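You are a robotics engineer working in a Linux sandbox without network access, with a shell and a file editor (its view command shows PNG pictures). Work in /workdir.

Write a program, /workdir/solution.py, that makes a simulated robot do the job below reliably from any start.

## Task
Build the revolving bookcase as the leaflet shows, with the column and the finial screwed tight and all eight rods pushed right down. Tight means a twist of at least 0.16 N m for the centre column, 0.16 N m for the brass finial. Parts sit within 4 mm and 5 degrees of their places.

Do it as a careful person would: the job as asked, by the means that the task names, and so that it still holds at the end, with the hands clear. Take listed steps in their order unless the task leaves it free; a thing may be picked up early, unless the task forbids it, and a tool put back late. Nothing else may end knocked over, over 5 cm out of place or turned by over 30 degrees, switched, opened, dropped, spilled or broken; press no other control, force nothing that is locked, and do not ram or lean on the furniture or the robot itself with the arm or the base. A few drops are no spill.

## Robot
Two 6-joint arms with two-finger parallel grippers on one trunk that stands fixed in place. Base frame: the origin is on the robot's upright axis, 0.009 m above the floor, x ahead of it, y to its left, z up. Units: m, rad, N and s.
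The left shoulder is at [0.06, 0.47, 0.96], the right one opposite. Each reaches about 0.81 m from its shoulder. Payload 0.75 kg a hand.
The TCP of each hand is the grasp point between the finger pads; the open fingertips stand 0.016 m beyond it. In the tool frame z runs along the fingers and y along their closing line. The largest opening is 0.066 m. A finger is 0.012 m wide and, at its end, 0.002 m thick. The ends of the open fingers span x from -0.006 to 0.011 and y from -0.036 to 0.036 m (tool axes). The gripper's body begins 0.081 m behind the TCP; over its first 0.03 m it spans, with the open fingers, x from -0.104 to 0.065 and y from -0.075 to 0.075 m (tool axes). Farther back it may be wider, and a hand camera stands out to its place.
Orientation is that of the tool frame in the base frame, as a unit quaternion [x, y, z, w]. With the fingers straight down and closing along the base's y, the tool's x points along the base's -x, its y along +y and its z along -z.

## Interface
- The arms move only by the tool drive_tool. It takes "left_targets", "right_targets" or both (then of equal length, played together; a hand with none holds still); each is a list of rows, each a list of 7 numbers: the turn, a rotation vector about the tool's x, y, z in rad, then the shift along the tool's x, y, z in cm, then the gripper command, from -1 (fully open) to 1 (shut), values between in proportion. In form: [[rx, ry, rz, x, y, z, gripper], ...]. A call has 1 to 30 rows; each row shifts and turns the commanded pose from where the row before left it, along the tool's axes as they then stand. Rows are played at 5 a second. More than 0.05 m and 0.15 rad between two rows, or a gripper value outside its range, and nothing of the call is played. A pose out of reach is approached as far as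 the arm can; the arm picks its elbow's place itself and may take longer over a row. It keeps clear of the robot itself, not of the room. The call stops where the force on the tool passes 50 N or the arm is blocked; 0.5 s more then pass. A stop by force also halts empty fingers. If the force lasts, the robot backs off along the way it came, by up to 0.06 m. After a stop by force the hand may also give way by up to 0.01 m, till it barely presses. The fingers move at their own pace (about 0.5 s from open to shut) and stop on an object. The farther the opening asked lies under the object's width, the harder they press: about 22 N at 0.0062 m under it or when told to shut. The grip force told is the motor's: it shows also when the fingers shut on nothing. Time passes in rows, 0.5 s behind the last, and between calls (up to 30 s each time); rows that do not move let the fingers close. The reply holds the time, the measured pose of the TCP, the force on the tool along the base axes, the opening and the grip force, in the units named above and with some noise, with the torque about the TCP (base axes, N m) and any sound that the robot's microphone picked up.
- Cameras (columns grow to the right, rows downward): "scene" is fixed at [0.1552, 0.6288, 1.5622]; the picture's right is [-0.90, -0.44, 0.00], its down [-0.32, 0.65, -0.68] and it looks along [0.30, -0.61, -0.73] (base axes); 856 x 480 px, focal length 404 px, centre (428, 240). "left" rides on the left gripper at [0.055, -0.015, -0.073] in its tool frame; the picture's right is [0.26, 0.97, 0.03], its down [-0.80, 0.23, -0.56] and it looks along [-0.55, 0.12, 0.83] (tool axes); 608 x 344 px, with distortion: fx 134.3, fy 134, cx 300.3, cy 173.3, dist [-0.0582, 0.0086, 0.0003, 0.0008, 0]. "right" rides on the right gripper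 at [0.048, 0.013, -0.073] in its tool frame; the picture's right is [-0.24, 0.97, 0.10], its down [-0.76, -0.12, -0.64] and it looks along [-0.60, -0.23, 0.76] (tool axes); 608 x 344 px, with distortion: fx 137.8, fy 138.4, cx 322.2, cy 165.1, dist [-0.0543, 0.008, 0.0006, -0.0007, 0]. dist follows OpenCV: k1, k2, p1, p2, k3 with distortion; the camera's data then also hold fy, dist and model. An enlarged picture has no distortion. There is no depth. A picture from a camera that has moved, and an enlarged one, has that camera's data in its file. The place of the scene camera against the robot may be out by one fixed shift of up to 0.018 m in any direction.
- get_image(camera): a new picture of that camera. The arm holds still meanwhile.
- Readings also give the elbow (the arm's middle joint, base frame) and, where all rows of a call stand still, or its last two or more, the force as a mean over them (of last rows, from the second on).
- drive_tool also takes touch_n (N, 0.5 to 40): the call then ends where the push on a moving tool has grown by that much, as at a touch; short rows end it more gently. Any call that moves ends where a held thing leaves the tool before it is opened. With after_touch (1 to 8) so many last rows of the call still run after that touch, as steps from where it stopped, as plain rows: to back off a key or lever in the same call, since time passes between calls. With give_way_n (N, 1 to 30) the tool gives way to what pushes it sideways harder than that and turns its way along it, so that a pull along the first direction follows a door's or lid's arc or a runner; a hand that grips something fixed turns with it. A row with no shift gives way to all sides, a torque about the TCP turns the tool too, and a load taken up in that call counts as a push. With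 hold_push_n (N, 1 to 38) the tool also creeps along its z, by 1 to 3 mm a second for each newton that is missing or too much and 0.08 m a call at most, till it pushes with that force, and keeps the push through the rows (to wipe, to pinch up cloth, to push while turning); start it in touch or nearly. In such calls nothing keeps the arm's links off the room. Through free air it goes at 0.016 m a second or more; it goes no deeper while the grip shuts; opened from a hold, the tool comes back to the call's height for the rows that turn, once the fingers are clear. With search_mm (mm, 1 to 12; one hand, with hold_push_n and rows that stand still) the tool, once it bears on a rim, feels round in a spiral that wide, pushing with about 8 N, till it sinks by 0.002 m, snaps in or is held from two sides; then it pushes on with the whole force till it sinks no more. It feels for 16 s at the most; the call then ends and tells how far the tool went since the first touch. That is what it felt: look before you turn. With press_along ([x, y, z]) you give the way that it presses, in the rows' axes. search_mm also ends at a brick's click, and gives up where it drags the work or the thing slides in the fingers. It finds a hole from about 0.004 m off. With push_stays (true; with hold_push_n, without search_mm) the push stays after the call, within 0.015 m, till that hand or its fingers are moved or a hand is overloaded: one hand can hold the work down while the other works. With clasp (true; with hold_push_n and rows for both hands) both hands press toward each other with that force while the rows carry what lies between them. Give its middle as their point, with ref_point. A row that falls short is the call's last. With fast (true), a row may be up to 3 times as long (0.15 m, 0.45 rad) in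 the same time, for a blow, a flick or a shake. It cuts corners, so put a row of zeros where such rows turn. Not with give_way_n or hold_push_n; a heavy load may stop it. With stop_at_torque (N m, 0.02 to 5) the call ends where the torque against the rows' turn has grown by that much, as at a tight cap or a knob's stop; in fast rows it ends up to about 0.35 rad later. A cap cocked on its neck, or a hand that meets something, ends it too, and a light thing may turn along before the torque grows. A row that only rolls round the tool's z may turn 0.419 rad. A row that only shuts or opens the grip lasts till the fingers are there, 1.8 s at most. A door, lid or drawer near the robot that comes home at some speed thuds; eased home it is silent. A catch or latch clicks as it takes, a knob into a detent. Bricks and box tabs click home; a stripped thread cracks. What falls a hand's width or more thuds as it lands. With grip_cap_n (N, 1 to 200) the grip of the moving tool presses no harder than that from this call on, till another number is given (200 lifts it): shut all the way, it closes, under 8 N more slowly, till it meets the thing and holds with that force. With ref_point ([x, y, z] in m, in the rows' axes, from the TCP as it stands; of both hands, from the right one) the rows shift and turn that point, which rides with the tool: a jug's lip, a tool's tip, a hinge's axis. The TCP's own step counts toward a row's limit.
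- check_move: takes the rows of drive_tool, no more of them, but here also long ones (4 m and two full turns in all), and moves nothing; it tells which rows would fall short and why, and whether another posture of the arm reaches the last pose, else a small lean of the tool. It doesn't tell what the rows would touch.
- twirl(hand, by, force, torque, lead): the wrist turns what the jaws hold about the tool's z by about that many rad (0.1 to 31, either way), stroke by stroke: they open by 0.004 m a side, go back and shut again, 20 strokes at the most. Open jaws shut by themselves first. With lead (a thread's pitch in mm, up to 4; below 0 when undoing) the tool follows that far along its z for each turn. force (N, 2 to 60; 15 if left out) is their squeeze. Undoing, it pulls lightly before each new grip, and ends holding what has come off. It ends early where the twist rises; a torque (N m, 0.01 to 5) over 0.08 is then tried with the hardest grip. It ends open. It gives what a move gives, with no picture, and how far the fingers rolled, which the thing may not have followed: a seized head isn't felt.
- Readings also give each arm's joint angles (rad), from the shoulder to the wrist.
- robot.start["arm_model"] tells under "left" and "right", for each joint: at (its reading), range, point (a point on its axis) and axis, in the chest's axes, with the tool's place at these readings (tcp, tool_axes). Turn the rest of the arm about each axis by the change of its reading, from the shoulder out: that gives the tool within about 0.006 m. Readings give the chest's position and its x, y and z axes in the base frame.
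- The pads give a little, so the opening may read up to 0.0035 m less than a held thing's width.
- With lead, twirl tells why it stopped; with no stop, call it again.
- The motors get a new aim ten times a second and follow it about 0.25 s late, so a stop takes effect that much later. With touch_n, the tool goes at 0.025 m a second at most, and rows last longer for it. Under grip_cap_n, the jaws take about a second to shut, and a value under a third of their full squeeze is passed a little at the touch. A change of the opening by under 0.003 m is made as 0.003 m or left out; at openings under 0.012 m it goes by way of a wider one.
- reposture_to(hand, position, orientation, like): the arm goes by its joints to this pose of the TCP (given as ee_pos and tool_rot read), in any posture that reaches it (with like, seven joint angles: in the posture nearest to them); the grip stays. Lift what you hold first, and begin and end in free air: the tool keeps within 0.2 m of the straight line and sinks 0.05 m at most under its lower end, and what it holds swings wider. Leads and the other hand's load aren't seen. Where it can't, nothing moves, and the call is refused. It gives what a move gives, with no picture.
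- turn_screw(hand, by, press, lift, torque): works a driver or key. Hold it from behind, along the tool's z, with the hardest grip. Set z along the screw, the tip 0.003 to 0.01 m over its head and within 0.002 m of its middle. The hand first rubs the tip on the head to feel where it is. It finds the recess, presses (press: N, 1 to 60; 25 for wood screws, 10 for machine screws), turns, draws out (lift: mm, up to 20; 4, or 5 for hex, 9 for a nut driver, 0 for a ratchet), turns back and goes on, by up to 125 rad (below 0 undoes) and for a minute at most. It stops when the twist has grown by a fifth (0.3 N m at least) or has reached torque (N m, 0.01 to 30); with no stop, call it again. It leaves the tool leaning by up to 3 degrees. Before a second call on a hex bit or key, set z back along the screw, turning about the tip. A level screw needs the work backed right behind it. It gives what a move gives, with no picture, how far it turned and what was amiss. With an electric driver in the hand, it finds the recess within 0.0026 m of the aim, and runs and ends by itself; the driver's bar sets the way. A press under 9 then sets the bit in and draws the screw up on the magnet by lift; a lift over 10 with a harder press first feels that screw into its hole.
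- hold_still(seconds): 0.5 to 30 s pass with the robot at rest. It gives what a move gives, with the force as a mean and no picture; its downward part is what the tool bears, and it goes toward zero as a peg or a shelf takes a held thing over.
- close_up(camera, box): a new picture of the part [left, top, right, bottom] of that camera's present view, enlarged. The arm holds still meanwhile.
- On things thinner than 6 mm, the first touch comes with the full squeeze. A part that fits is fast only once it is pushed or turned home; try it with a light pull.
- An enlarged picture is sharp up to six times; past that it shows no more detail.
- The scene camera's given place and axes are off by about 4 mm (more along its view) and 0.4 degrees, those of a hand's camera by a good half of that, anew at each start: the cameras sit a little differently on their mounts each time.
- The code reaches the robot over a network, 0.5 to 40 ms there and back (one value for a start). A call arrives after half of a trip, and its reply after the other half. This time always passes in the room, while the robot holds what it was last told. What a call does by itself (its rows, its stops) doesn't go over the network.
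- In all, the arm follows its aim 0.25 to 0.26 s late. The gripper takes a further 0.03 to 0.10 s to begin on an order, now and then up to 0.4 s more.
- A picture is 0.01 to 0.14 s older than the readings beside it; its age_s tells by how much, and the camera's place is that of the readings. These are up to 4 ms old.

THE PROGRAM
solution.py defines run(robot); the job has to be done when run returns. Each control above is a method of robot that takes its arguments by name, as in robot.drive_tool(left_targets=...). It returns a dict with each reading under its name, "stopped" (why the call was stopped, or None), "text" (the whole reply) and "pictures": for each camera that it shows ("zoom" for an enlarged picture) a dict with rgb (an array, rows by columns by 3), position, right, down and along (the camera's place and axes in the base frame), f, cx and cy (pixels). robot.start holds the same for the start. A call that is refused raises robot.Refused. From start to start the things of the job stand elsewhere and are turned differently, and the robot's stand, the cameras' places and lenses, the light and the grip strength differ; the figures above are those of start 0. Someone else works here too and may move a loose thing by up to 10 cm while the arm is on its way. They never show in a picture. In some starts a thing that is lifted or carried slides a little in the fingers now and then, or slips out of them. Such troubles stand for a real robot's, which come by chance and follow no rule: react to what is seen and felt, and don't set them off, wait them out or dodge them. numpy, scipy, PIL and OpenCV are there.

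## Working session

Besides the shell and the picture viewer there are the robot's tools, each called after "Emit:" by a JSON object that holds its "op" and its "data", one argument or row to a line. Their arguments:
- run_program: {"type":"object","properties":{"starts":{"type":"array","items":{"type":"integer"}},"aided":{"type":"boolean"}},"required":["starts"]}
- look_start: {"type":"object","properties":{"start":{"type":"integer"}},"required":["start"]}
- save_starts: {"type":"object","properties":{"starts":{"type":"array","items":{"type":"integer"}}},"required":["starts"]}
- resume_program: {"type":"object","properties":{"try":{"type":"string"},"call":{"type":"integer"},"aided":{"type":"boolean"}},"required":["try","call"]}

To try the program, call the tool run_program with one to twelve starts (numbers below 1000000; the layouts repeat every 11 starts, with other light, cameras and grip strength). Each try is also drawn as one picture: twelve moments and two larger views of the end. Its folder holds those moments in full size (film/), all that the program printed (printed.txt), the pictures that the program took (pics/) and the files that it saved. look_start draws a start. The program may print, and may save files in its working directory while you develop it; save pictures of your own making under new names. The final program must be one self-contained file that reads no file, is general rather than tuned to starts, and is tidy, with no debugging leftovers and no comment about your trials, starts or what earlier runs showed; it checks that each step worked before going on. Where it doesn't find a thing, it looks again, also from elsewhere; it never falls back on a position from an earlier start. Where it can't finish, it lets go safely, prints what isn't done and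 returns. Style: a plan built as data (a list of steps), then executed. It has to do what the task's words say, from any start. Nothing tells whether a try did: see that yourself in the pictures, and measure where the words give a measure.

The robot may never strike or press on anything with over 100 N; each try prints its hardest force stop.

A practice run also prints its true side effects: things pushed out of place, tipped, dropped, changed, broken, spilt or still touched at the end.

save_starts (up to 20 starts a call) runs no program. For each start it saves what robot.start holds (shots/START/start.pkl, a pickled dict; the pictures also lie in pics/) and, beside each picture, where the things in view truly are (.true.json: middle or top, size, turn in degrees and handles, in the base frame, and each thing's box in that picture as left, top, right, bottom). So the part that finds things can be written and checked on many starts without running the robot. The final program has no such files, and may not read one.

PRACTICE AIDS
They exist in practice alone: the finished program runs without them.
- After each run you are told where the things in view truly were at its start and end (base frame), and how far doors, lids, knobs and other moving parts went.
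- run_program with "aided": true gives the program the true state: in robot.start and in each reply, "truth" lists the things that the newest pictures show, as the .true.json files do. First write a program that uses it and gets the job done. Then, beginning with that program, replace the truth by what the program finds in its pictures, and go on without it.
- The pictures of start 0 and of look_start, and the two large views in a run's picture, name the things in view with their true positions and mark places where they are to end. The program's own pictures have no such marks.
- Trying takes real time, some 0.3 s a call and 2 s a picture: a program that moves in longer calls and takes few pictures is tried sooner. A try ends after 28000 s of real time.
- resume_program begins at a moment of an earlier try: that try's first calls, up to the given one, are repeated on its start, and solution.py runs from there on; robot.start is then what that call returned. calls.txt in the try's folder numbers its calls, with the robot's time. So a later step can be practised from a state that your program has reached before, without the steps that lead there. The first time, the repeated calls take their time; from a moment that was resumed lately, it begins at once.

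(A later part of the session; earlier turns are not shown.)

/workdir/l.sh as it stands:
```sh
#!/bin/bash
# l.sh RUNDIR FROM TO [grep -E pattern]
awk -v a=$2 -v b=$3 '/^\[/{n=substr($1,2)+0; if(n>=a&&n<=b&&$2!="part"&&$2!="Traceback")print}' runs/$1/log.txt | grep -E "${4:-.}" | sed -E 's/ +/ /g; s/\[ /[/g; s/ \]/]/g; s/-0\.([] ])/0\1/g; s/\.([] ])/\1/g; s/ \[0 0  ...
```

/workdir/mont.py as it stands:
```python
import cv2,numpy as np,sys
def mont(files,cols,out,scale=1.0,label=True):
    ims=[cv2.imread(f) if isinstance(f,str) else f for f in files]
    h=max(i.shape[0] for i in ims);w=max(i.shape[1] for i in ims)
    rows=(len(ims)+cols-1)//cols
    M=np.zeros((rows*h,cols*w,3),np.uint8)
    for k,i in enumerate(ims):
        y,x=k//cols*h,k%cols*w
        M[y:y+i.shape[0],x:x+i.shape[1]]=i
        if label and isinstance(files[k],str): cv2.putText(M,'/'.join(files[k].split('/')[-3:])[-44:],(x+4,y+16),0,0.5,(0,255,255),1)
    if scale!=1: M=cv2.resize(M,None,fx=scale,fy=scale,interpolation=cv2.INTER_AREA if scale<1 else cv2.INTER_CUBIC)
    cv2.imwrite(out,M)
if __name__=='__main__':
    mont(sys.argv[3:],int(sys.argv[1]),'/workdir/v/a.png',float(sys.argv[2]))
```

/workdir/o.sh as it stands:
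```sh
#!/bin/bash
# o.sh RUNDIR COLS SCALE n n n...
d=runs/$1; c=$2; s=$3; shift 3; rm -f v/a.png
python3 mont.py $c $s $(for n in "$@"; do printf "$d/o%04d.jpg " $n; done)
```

View /workdir/v/a.png

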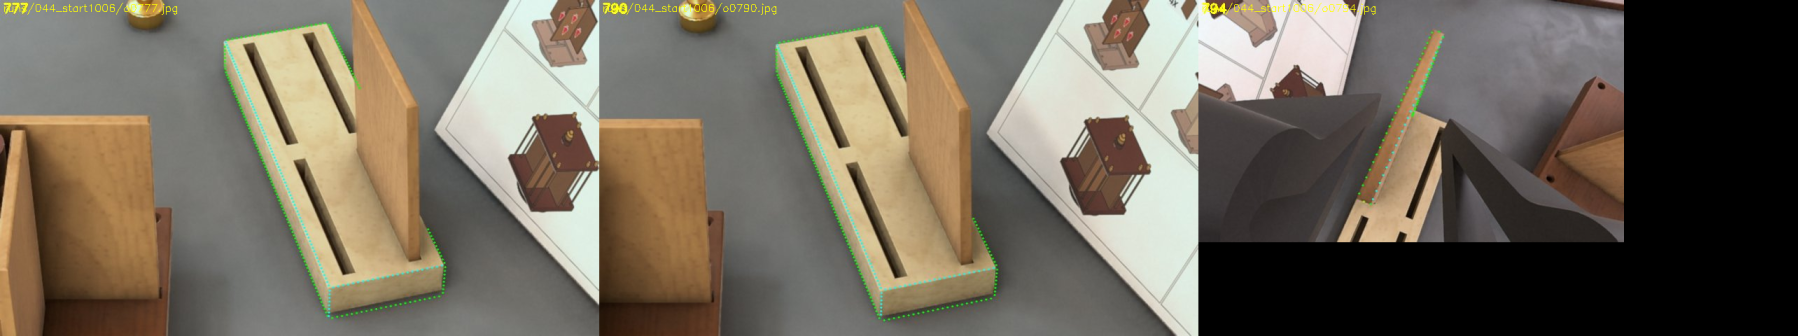

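```bash
cd /workdir && ./l.sh 045_start1001 745 759 | grep -v "obs .* shelf" | cut -c1-130; ./o.sh 045_start1001 3 0.7 661 675 676 757 768 786
```

```text
[745] take partition [609.4 189.6 736.9] left .67 dir [-34 0 -94] [23.1 0 143.7]
[747] travel left [605.3 212.2 930.6] miss [2.3 2.9 4.5] q [-19 50 38 -21 82 63] cpu .0
[748] obs left partition .09 (.09 n138 s.5) (.11 n135 s2.6)
[749] obs scene partition .00 (.00 n150 s.0) (.00 n150 s.0)
[750] obs right partition .87 (.20 n135 s1.6) (.87 n134 s3.4) [7.7 -4.5 -1.1] [0 .2 1.7]
[751] glide left [612.8 207.7 914.5] miss [-.6 1.6 -1.3] [.3 .1 .2] F [-3.8 1.2 .3] w 32.2 
[752] obs left partition .11 (.11 n133 s2.4) (.10 n140 s1.2)
[753] obs scene partition .00 (.00 n134 s.0) (.00 n134 s.0)
[754] obs right partition .82 (.82 n137 s.9) [-.2 -.2 -.2] [0 0 -.1]
[755] glide left [612.6 207.4 883.3] miss [.9 .1 2.9] [-.2 -.1 .3] F [-.5 -.3 .5] w 32.2 
[756] obs left partition .07 (.07 n159 s1.0) (.07 n137 s3.0)
[757] obs scene partition .00 (.00 n115 s.0) (.00 n115 s.0)
[758] obs right partition .75 (.75 n121 s.4) [0 0 -.1]
[758] trim 0 off [-.7 -.2 .7]
[759] jaws left .0 moved [-1.1 .1 -1.3] F [-.4 .3 .5]
```

View /workdir/v/a.png

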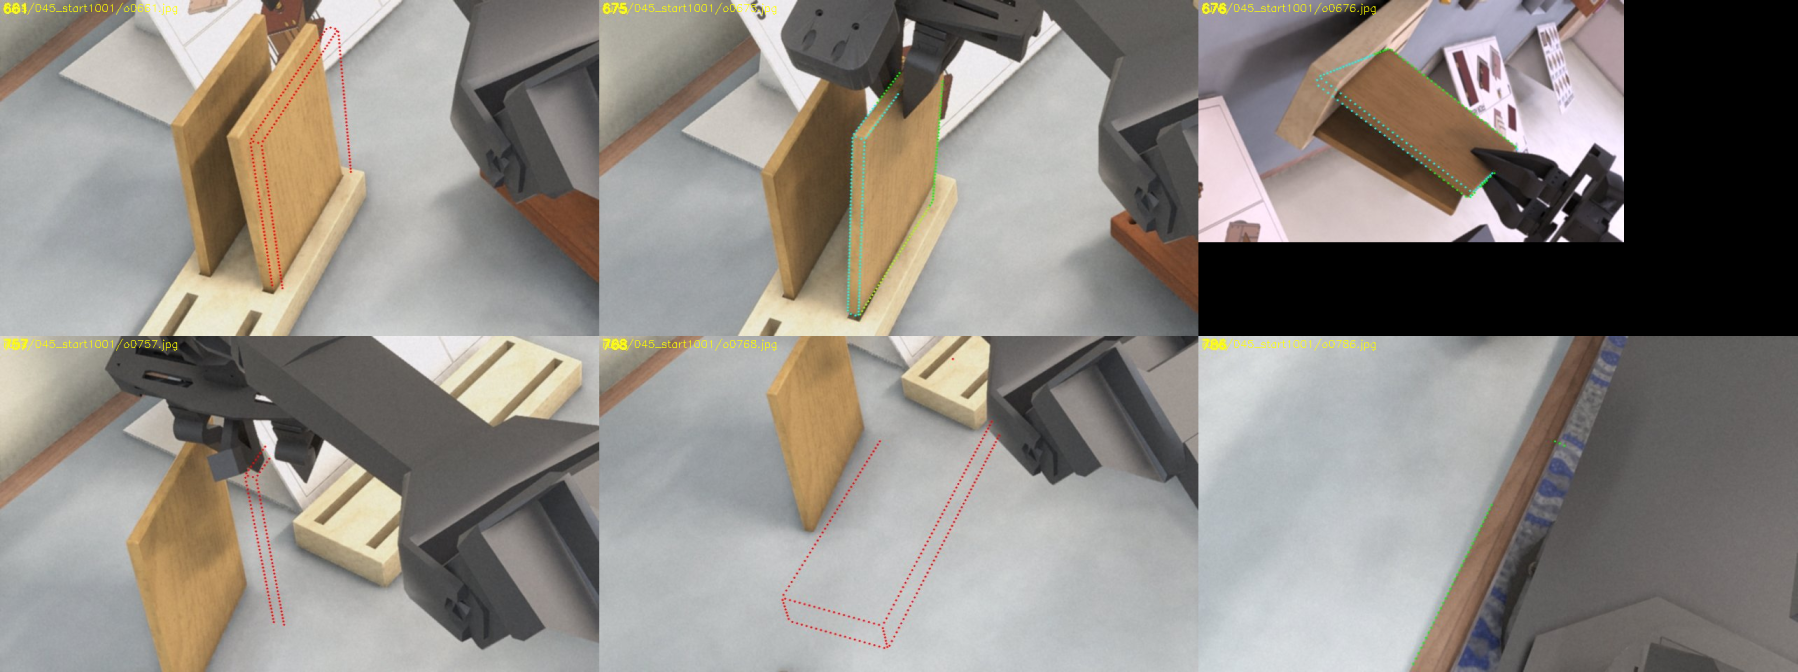

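```bash
cd /workdir && wc -l src/*.py && cat src/i_job.py
```

```text
   105 src/a_geom.py
   239 src/b_shapes.py
   199 src/b_tree.py
   289 src/c_vision.py
    78 src/d_kin.py
   219 src/e_arm.py
   201 src/f_scene.py
   162 src/g_plan.py
   548 src/h_hands.py
   469 src/i_job.py
  2509 total


# ---------------------------------------------------------------- the job

LANDMARKS = ("shelf", "top", "rack", "stand", "foot")
SMALL_PARTS = ("column", "ring", "finial")
SCREWED = ("column", "finial")
SWEEP = 156 * MM


def from_stretch(points, a, b):
    """Level distances of points from the stretch between a and b."""
    run, offsets = (b - a)[:2], (points - a)[..., :2]
    share = np.clip(offsets @ run / max(run @ run, 1e-9), 0, 1)
    return np.linalg.norm(offsets - share[..., None] * run, axis=-1)


def some_of(frames, count):
    return np.random.default_rng(0).permutation(frames)[:count]


class Job:
    """The steps of the build. Each one checks its own result and may be run again after a setback."""

    def __init__(self, robot):
        self.robot, self.scene = robot, Scene(robot)
        self.hands = Hands(self.scene)
        self.belief, self.pilot = self.scene.belief, self.hands.pilot
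        self.site, self.wanted, self.berth = None, None, None

    def find(self, part, tiles):
        """Looks for a part, or a holder with what stands in it, anywhere in some close-ups; tells whether it is there."""
        scene = self.scene
        content, slots = HOLDERS.get(part.kind, (None, ()))
        inside = [other for other in scene.parts if other.parent is part]
        slots = () if part in scene.parts else slots
        places = [slot[:3, 3] for slot in slots] + [part.local(other.place) for other in inside if content]
        fits = scene.search(part.filled(places) if places else part, tiles, [part, *inside])
        if fits:
            scene.rest(part, fits[0].found.frame, spread([15, 15, 0.1], [0, 0, 4]))
            for slot in slots:
                scene.put(Body(content), part, part.seat(slot), spread([1.2, 0.7, 0.7], [1.2, 1.2 * (content == "rod"), 0.5]))
            scene.observe(fits[0].view, part)
        return bool(fits)

    def find_loose(self, part, tiles):
        """As find, for a known part that may have fallen or been knocked over."""
        scene, others = self.scene, [other for other in self.scene.parts if other is not part] + [self.scene.plinth]
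        for fit in scene.search(part, tiles, [part], fallen=True)[:2]:
            with contextlib.suppress(Setback):
                scene.put(part, scene.table, fit.found.frame, spread(8, 4), pose(fit.found.ball()[0]))
                self.hands.gauge(part, fit.view.camera)
                if part.corners()[:, 2].min() < scene.height + 4 * MM:
                    scene.rest(part, part.frame, spread([3, 3, 0.2], 1))
                if scene.unease(part, others) < 0.4:
                    return True
        return False

    def lookouts(self, spots):
        """The camera of a hand that is held over each of some spots of the table in turn, and that spot."""
        for spot in (np.r_[spot[:2], self.scene.height] for spot in spots):
            arm = min(self.scene.arms, key=lambda arm: (arm.load is not None, away(spot, arm.shoulder)))
            with contextlib.suppress(Setback):
                self.hands.employ(arm)
                self.pilot.overlook(arm, spot)
                yield arm.camera, spot

    def vantages(self, *likely):
        """Sets of close-ups of the likely spots and then of the whole table: from over it, and with the arms parked."""
        scene = self.scene
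        for spots in (likely, [(0.42, side * out) for out in (0.1, 0.4) for side in (1, -1)]):
            for camera, spot in self.lookouts(spots):
                yield scene.tiles(camera, spot[:2] + [[-0.25], [0.25]])
            self.hands.employ(None)
            for spot in likely:
                yield scene.tiles(scene.camera, spot[:2] + [[-0.13], [0.13]])
            yield scene.tiles(scene.camera)

    def seek(self, part, *likely):
        find = self.find_loose if part in self.scene.parts and part.kind in TUMBLES else self.find
        if not any(find(part, tiles) for tiles in self.vantages(*likely)):
            raise Setback(f"the {part.kind} is nowhere to be seen")

    def missing(self):
        return (Body(kind, size=self.belief.size) for kind in LANDMARKS + SMALL_PARTS if not self.scene.every(kind))

    def survey(self):
        """Finds what the scene camera shows, and looks further only while there is too little to calibrate on."""
        for tiles in self.vantages():
            for part in self.missing():
                self.find(part, tiles)
            if sum(part.kind in LANDMARKS for part in self.missing()) < 2:
                return
        raise Setback("too few parts are to be seen")

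    def gather(self):
        """Finds the parts that were hidden, and where the table has room."""
        scene = self.scene
        for part in self.missing():
            self.seek(part)
        for camera, _ in self.lookouts([(0.42, -0.42), (0.42, 0.42)]):
            scene.map_table(camera)
        self.hands.employ(None)
        for part in scene.parts:
            scene.look(scene.camera, part)
        scene.map_table(scene.camera)

    def calibrate(self):
        """Looks at the large parts from many postures, which tells where each arm and camera truly is."""
        scene = self.scene
        for arm in scene.arms:
            self.hands.employ(arm)
            near = sorted((part for part in scene.parts if part.kind in LANDMARKS), key=lambda part: norm(part.place - arm.shoulder))[:3]
            for count, roll in enumerate((0, 0, 0, 1.2, -1.2, 1.2, -1.2, 1.2, -1.2)):
                try:
                    self.pilot.inspect(arm, near[count % 3], (0.24, 0.36), (-0.2, 0.9), (roll - 0.4, roll + 0.4), 60 * MM)
                except Setback:
                    continue
                for part in near[count % 3:] + near[:count % 3]:
                    scene.look(arm.camera, part, self.hands.leeway(part) if count > 2 else None)
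            if self.belief.doubt(arm.tool, near[0], arm.tool.place)[3:].max() > 0.6 * DEG:
                raise Setback(f"the {arm.name} hand's camera saw too little")

    def choose_site(self, arm):
        """Where the bookcase revolves freely, both arms reach it and the given one gets right over its axis."""
        scene, sweep = self.scene, SWEEP * self.belief.size
        sites = np.stack(np.meshgrid(np.arange(0.19 + sweep, 0.5, 0.004), np.arange(-0.2, 0.2, 0.004), [scene.height]), -1).reshape(-1, 3)
        reach = 0.522 - 0.5 * max(scene.height + 0.22 * self.belief.size - 0.955, 0)
        cost = 30 * np.maximum(away(sites, arm.shoulder) - reach, 0) + away(sites, scene.other(arm).shoulder)
        for kind, radius, weight in (("rack", sweep + 0.015, 30), ("stand", sweep + 0.015, 30), ("top", 0.1, 60), ("top", sweep + 0.01, 3)):
            cost += weight * np.maximum(radius - scene.the(kind).distance(sites), 0)
        return sites[cost.argmin()]

    def fetch(self, part, goals, rise, liking=None, **wishes):
        """Takes a part in a way that gets it to one of the goals, if need be by setting it down elsewhere first."""
        self.wanted, self.berth = part, None
        for arm in self.scene.arms:
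            if arm.load:
                self.hands.employ(arm)
                move = arm.load is part and self.hands.regoal(arm, goals, rise, liking)
                if move:
                    return move
                self.hands.put_back()
        for relays in (2, 1, 0):
            move = self.hands.plan(part, goals, rise, liking, **wishes)
            if move:
                self.hands.take(part, move)
                return move
            if not (relays and part.parent is self.scene.table and self.relay(part, goals, rise, liking)):
                raise Setback(f"the {part.kind} is out of reach")

    def relay(self, part, goals, rise, liking):
        """Stands a part where it can be taken on to the goals, or else lays it where it can be stood up; tells whether it did."""
        attitudes = [np.eye(3)] * (part.kind not in ("partition", "rod"))
        if lies(part, part.frame):
            attitudes.append(swing(part.axis, unit(level(part.axis))) @ part.frame[:3, :3])
        for axes in attitudes:
            stops = some_of(self.scene.free_stops(part, axes), 3000)
            extra = self.hands.onward(part, stops, some_of(goals, 200), rise, liking) + away(stops[:, :3, 3], part.place)
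            move = self.hands.plan(part, stops, 80 * MM, extra=extra)
            if move:
                self.hands.take(part, move)
                self.hands.set_down(move, stops[move.choice])
                return True
            goals, rise, liking = stops[np.isfinite(extra)], 80 * MM, None
        return False

    def stow(self, part, holder, turns):
        """Puts a stray partition or rod back in its holder, from which it can be taken the right way."""
        slots = np.array(HOLDERS[holder.kind][1])
        slots = slots[self.vacant(holder, part.kind, slots[:, :3, 3])]
        depth = holder.outline[:, 2].max() - slots[0, 2, 3]
        move, goal = self.fetch_for(part, holder, (slots[:, None] @ turns).reshape(-1, 4, 4), depth)
        self.hands.seat(move, goal, depth * MM, 10 * MM)

    def make_room(self):
        """Stands aside what is in the bookcase's way. What is screwed on goes to the arm that has more room for it."""
        scene, size = self.scene, self.belief.size
        spots = scene.free_stops(scene.the("column"))[:, :3, 3]
        arm = max(scene.arms, key=lambda arm: (away(spots, arm.shoulder) < 0.45).sum())
        self.site = site = self.choose_site(arm)

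        def leeway(points, kind):
            track = from_stretch(points, scene.the("foot").place, site) - 0.081 * size
            return np.minimum(track, away(points, site) - SWEEP * size - 0.025) if kind in SCREWED else track

        for kind in ("shelf", "column", "finial", "ring"):
            part = scene.the(kind)
            stranded = kind in SCREWED and away(part.place, arm.shoulder) > 0.55
            unready = lies(part, part.frame) or part.parent is not scene.table
            if leeway(skin_of(part, part.frame), kind).min() < 0.012 or stranded or unready:
                stops = scene.free_stops(part)
                reach = np.min([away(stops[:, :3, 3], one.shoulder) for one in ([arm] if kind in SCREWED else scene.arms)], axis=0)
                goals = stops[(leeway(skin_of(part, stops), kind).min(1) > 0.025) & (reach < 0.53) & (reach > 0.26)]
                move = self.fetch(part, goals, 80 * MM, extra=2 * away(goals[:, :3, 3], part.place))
                self.hands.set_down(move, goals[move.choice])

    def draw_foot(self):
        """Slides the foot, which is too heavy to lift, to the site; one finger pushes on the spindle."""
        foot = self.wanted = self.scene.the("foot")
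        for _ in range(8):
            shift = level(self.site - foot.place)
            if norm(shift) < 7 * MM:
                self.hands.focus = foot.place + np.outer([0.06, 0.22], EZ), self.scene.parts, 0.3
                return
            across = foot.frame[:3, :3].T @ np.cross(EZ, unit(shift))
            move = self.hands.plan(foot, shifted(foot.frame, shift)[None], 60 * MM, lambda axes: 8 * (axes[:, :, 1] @ across) ** 2)
            if move is None:
                raise Setback("the foot is out of reach")
            self.hands.seize(foot, move)
            self.hands.drag(foot, move, shift)
        raise Setback("the foot does not come")

    def fetch_for(self, part, host, seats, depth, **wishes):
        """Takes a part to the best of the seats, which are given in the host's mm; returns the move and that seat as a node."""
        move = self.fetch(part, host.seat(seats), (depth + 22) * MM, **wishes)
        self.berth = Node(inverse(host.frame) @ host.seat(seats[move.choice]), host)
        return move, self.berth

    def stack(self, kind, host, height, depth, turns=ANY_TURN):
        """Threads a part onto the bookcase's axis."""
        part, host = self.scene.the(kind), self.scene.the(host)
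        if part.parent is not host:
            move, goal = self.fetch_for(part, host, pose(height * EZ) @ turns, depth, manner=leverage)
            self.hands.seat(move, goal, depth * MM * host.size)
        self.hands.examine(part)

    @property
    def station(self):
        """The bearing, from the bookcase's axis, at which rods go in: between the robot and the arm that fetches them."""
        arm = min(self.scene.arms, key=lambda arm: away(self.scene.the("stand").place, arm.shoulder))
        return bearing(arm.shoulder - self.site) + arm.side * 45 * DEG

    def stack_board(self, kind, host, height, depth):
        """The shelf goes on with a pair of rod holes at the station, and the top square with it."""
        yaw = self.station - bearing(ROD_HOLES[:2].sum(0)) if kind == "shelf" else self.scene.the("shelf").yaw
        self.stack(kind, host, height, depth, upright(np.zeros(3), yaw - self.scene.the(host).yaw) @ QUARTERS)

    def screw(self, kind, host, height):
        hands, part, host = self.hands, self.scene.the(kind), self.scene.the(host)
        if part.parent is host:
            move = hands.origin[1]
            hands.seize(part, move, 25 * MM)
        else:
            move, goal = self.fetch_for(part, host, pose((height + 6.5) * EZ) @ ANY_TURN, 5, liking=plumb)
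            hands.start_thread(move.arm, goal)
            self.scene.put(part, host, shifted(goal.frame, -1 * MM * EZ), SEATED)
        hands.let_go(move.arm, move.handle, 5 * MM)
        hands.tighten(part, move)
        self.scene.put(part, host, upright(host.at(height * EZ), part.yaw), spread([0.3, 0.3, 2], 0.3))
        hands.review(move.arm)
        hands.examine(part)
        if host.local(part.place)[2] > height + 3.5:
            raise Setback(f"the {kind} got tight short of its seat")

    def fitted(self, kind):
        return [part for part in self.scene.every(kind) if part.parent is self.scene.the("shelf")]

    def vacant(self, host, kind, places):
        """Which of the places in a host hold no part of that kind."""
        there = [part.place for part in self.scene.every(kind) if part.parent is host]
        return np.array([all(away(place, other) > 12 * MM for other in there) for place in host.at(places)])

    def next_of(self, kind):
        """Of the parts of a kind that are still to go in, one that has left its holder, or else the nearest to an arm."""
        left = [part for part in self.scene.every(kind) if part.parent is not self.scene.the("shelf")]
        return min(left, key=lambda part: (in_holder(part), min(away(part.place, arm.shoulder) for arm in self.scene.arms)))

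    def host_of(self, part):
        """What a part rests on, or was taken from."""
        return self.hands.origin[0].parent if any(arm.load is part for arm in self.scene.arms) else part.parent

    def place_partition(self):
        """Brings a partition in from the side, just over the shelf, and lowers it into a groove that is turned within reach."""
        hands, shelf, part = self.hands, self.scene.the("shelf"), self.next_of("partition")
        grooves = shifted(GROOVES[self.vacant(shelf, "partition", GROOVES[:, :3, 3])], 8 * EZ)
        seats = np.r_[grooves, grooves @ QUARTERS[2]]

        def asides():
            return shelf.seat(np.r_[grooves, grooves])[:, :3, :3] @ [22 * MM, 22 * MM, 0]

        def manner(arm, tools):
            return hands.effort(arm, shifted(tools, np.repeat(asides(), len(tools) // len(seats), 0)), 35 * MM)

        if self.host_of(part) is self.scene.table:
            self.stow(part, self.scene.the("rack"), QUARTERS[::2])
        if self.fitted("partition") and in_holder(part):
            hands.present(self.fitted("partition"), [0, np.pi / 2, -np.pi / 2],
                          lambda: hands.plan(part, shelf.seat(seats), 30 * MM, manner=manner))
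        move, goal = self.fetch_for(part, shelf, seats, 8.5, manner=manner)
        hands.bring(move.arm, goal, 8.5 * MM, asides()[move.choice])
        hands.lower(move.arm, goal, 8.5 * MM)
        hands.release(move, goal, 50 * MM)

    def slot_partition(self, number):
        """Until both its ends are seen to be down in the groove, a partition counts as merely resting against the column."""
        if len(self.fitted("partition")) < number:
            self.place_partition()
        part, groove = self.wanted, self.berth
        self.belief.attach(part, self.scene.the("column"))
        self.hands.gauge(part)
        if part.at([(-60, 0, 0), (60, 0, 0)])[:, 2].max() > groove.place[2] + 3.5 * MM:
            raise Setback("a partition is not right down")
        self.scene.put(part, groove.parent, groove.frame, SEATED)

    def straighten(self):
        """Stands up any partition that leans in its groove."""
        hands = self.hands
        for _ in range(6):
            for part in self.fitted("partition"):
                hands.gauge(part)
            part = max(self.fitted("partition"), key=lambda part: tilt(part.offset))
            if tilt(part.offset) < 2 * DEG:
                return
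            hands.present(self.fitted("rod") or [other for other in self.fitted("partition") if other is not part],
                          np.arange(-180, 180, 20) * DEG, lambda: hands.flank(part))
            hands.right(part)
        raise Setback("the partitions do not stay upright")

    def thread_rod(self, rod):
        """Turns a vacant hole to the station and feeds a rod's tip through the top board there."""
        hands, shelf, top = self.hands, self.scene.the("shelf"), self.scene.the("top")
        holes = ROD_HOLES[self.vacant(shelf, "rod", ROD_HOLES)]
        offsets = np.array([wrap(self.station - shelf.yaw - bearing(hole)) for hole in holes])
        nearest = np.abs(offsets).argmin()
        if len(holes) == len(ROD_HOLES):
            pair = apply(upright(shelf.place, self.station - bearing(ROD_HOLES[:2].sum(0))), 0.95 * ROD_HOLES[:2] * shelf.size * MM)
            hands.focus = np.concatenate([pair + height * EZ for height in (0.03, 0.1, 0.22)]), self.scene.every("rod"), 0.23
        elif abs(offsets[nearest]) > 30 * DEG and in_holder(rod):
            hands.revolve(self.fitted("rod"), offsets[np.abs(offsets - offsets[nearest]) < 0.4].mean())
        outward = unit(level(shelf.at(holes[nearest]) - shelf.place))
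        mouth = rotations(2, shelf.yaw - top.yaw - self.skew) @ holes[nearest]

        def manner(arm, tools):
            overhang = np.abs(top.local((tools @ arm.mount)[:, :3, 3])[:, :2]).max(1)
            return 4 * (1 - (tools[:, :3, 1] @ outward) ** 2) + 1.5 * ramp(overhang, 130, 110) + hands.effort(arm, tools, -0.17)

        move, goal = self.fetch_for(rod, top, pose(mouth) @ ANY_TURN, 10, manner=manner)
        self.berth = Node(shifted(goal.offset, -162 * MM * top.size * EZ), top)
        hands.bring(move.arm, goal, 10 * MM)
        hands.lower(move.arm, goal, 10 * MM, slack=0.0)
        hands.origin = self.berth, move

    def insert_rod(self, number):
        hands, shelf, top = self.hands, self.scene.the("shelf"), self.scene.the("top")
        while len(self.fitted("rod")) < number:
            rod = self.next_of("rod")
            if self.host_of(rod) is self.scene.table:
                self.stow(rod, self.scene.the("stand"), ANY_TURN)
            if self.host_of(rod) is not top:
                self.thread_rod(rod)
            hole = rotations(2, top.yaw + self.skew - shelf.yaw) @ ROD_HOLES[away(top.at(ROD_HOLES), rod.at(165 * EZ)).argmin()]
            move, goal = self.fetch_for(rod, shelf, pose(hole + 8 * EZ) @ ANY_TURN, 8.5)
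            top.offset = top.offset @ upright(np.zeros(3), self.skew)
            hands.plunge(move.arm, goal, 8.5 * MM)
            move.arm.press(8.0)
            hands.shortfall(move.arm, goal)
            hands.release(move, goal, 40 * MM)
            self.check_rod(rod)

    @property
    def skew(self):
        """The turn that would set the top board square with the shelf."""
        return wrap(self.scene.the("shelf").yaw - self.scene.the("top").yaw, np.pi / 2)

    def check_rod(self, rod):
        self.hands.gauge(rod)
        if rod.parent.local(rod.place)[2] > 12:
            self.belief.attach(rod, self.scene.the("top"))
            raise Setback("a rod is not right down")

    def check_all(self):
        """Makes sure that the later steps have upset nothing."""
        self.insert_rod(len(ROD_HOLES))
        self.straighten()
        for rod in self.fitted("rod"):
            self.check_rod(rod)
        for arm in self.scene.arms:
            self.hands.review(arm)
        if abs(self.skew) > 1.2 * DEG:
            self.hands.revolve(self.fitted("rod"), 0)

    def trace(self, part, place):
        """Finds a part that went missing at a place: back where it came from, where it was to go, or lying about."""
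        for seat in (self.hands.origin and self.hands.origin[0], self.berth):
            if seat and seat.parent is not self.scene.table and away(seat.place, place) < 20 * MM:
                self.scene.put(part, seat.parent, seat.frame, DROPPED)
                for camera in self.hands.outlooks(part):
                    if (self.scene.look(camera, part) or 0) > 0.7:
                        return
                    self.scene.put(part, seat.parent, seat.frame, DROPPED)
        self.seek(part, place)

    def locate(self, holder):
        """Finds a holder again, and allows for what stands in it having been shaken."""
        for part in self.scene.parts:
            if part.parent is holder:
                self.belief.loosen(part, SHAKEN)
        if not self.hands.sees(holder):
            self.seek(holder, holder.place)

    def recover(self):
        """Frees the hand after a setback, and finds the wanted part again unless that is still held."""
        scene, hands, part = self.scene, self.hands, self.wanted
        for arm in scene.arms:
            if arm.name not in hands.posts:
                hands.disengage(arm)
            if hands.focus:
                hands.review(arm)
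        if part is None:
            return
        loose = part.parent is scene.table or part.kind == "partition" and part.parent is scene.the("column")
        if hands.lost is None and loose and (tilt(part.frame) > 0.2 or not hands.sees(part)):
            hands.lost = part.place
        if hands.lost is not None:
            self.trace(part, hands.lost)
            hands.lost = None
        elif in_holder(part):
            self.locate(part.parent)
            hands.sees(part)
        elif self.berth and in_holder(self.berth):
            self.locate(self.berth.parent)

    def stand_down(self):
        """Lets go of everything safely and clears the hands away."""
        for arm, means in itertools.product(self.scene.arms, (self.hands.put_back, self.hands.put_down)):
            with contextlib.suppress(Setback):
                if arm.load:
                    means()
        with contextlib.suppress(Setback):
            self.hands.employ(None)

    def attempt(self, step):
        """Runs a step, again and again while anything goes wrong; tells whether it got done."""
        for count in range(8):
            try:
                if count:
                    self.recover()
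                step.action(self, *step.arguments)
                return True
            except Exception as trouble:
                print(f"{step.title}: {trouble}")
        return False


Step = namedtuple("Step", "title action arguments", defaults=[()])
PLAN = [
    Step("find the parts", Job.survey),
    Step("calibrate the arms", Job.calibrate),
    Step("find the hidden parts", Job.gather),
    Step("make room", Job.make_room),
    Step("foot within reach", Job.draw_foot),
    Step("ring on the spindle", Job.stack, ("ring", "foot", 26, 62.5)),
    Step("shelf on the spindle", Job.stack_board, ("shelf", "foot", 36, 52.5)),
    Step("column screwed tight", Job.screw, ("column", "foot", 76)),
    *(Step(f"partition {n} in its groove", Job.slot_partition, (n,)) for n in range(1, 5)),
    Step("partitions upright", Job.straighten),
    Step("top board on the pin", Job.stack_board, ("top", "column", 130, 40)),
    *(Step(f"rod {n} pushed down", Job.insert_rod, (n,)) for n in range(1, 9)),
    Step("finial screwed tight", Job.screw, ("finial", "column", 158.5)),
    Step("everything in its place", Job.check_all),
]


def run(robot):
    job = Job(robot)
    undone = list(itertools.dropwhile(job.attempt, PLAN))
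    job.stand_down()
    print("Not done: " + "; ".join(step.title for step in undone) if undone else "The bookcase is built.")
```

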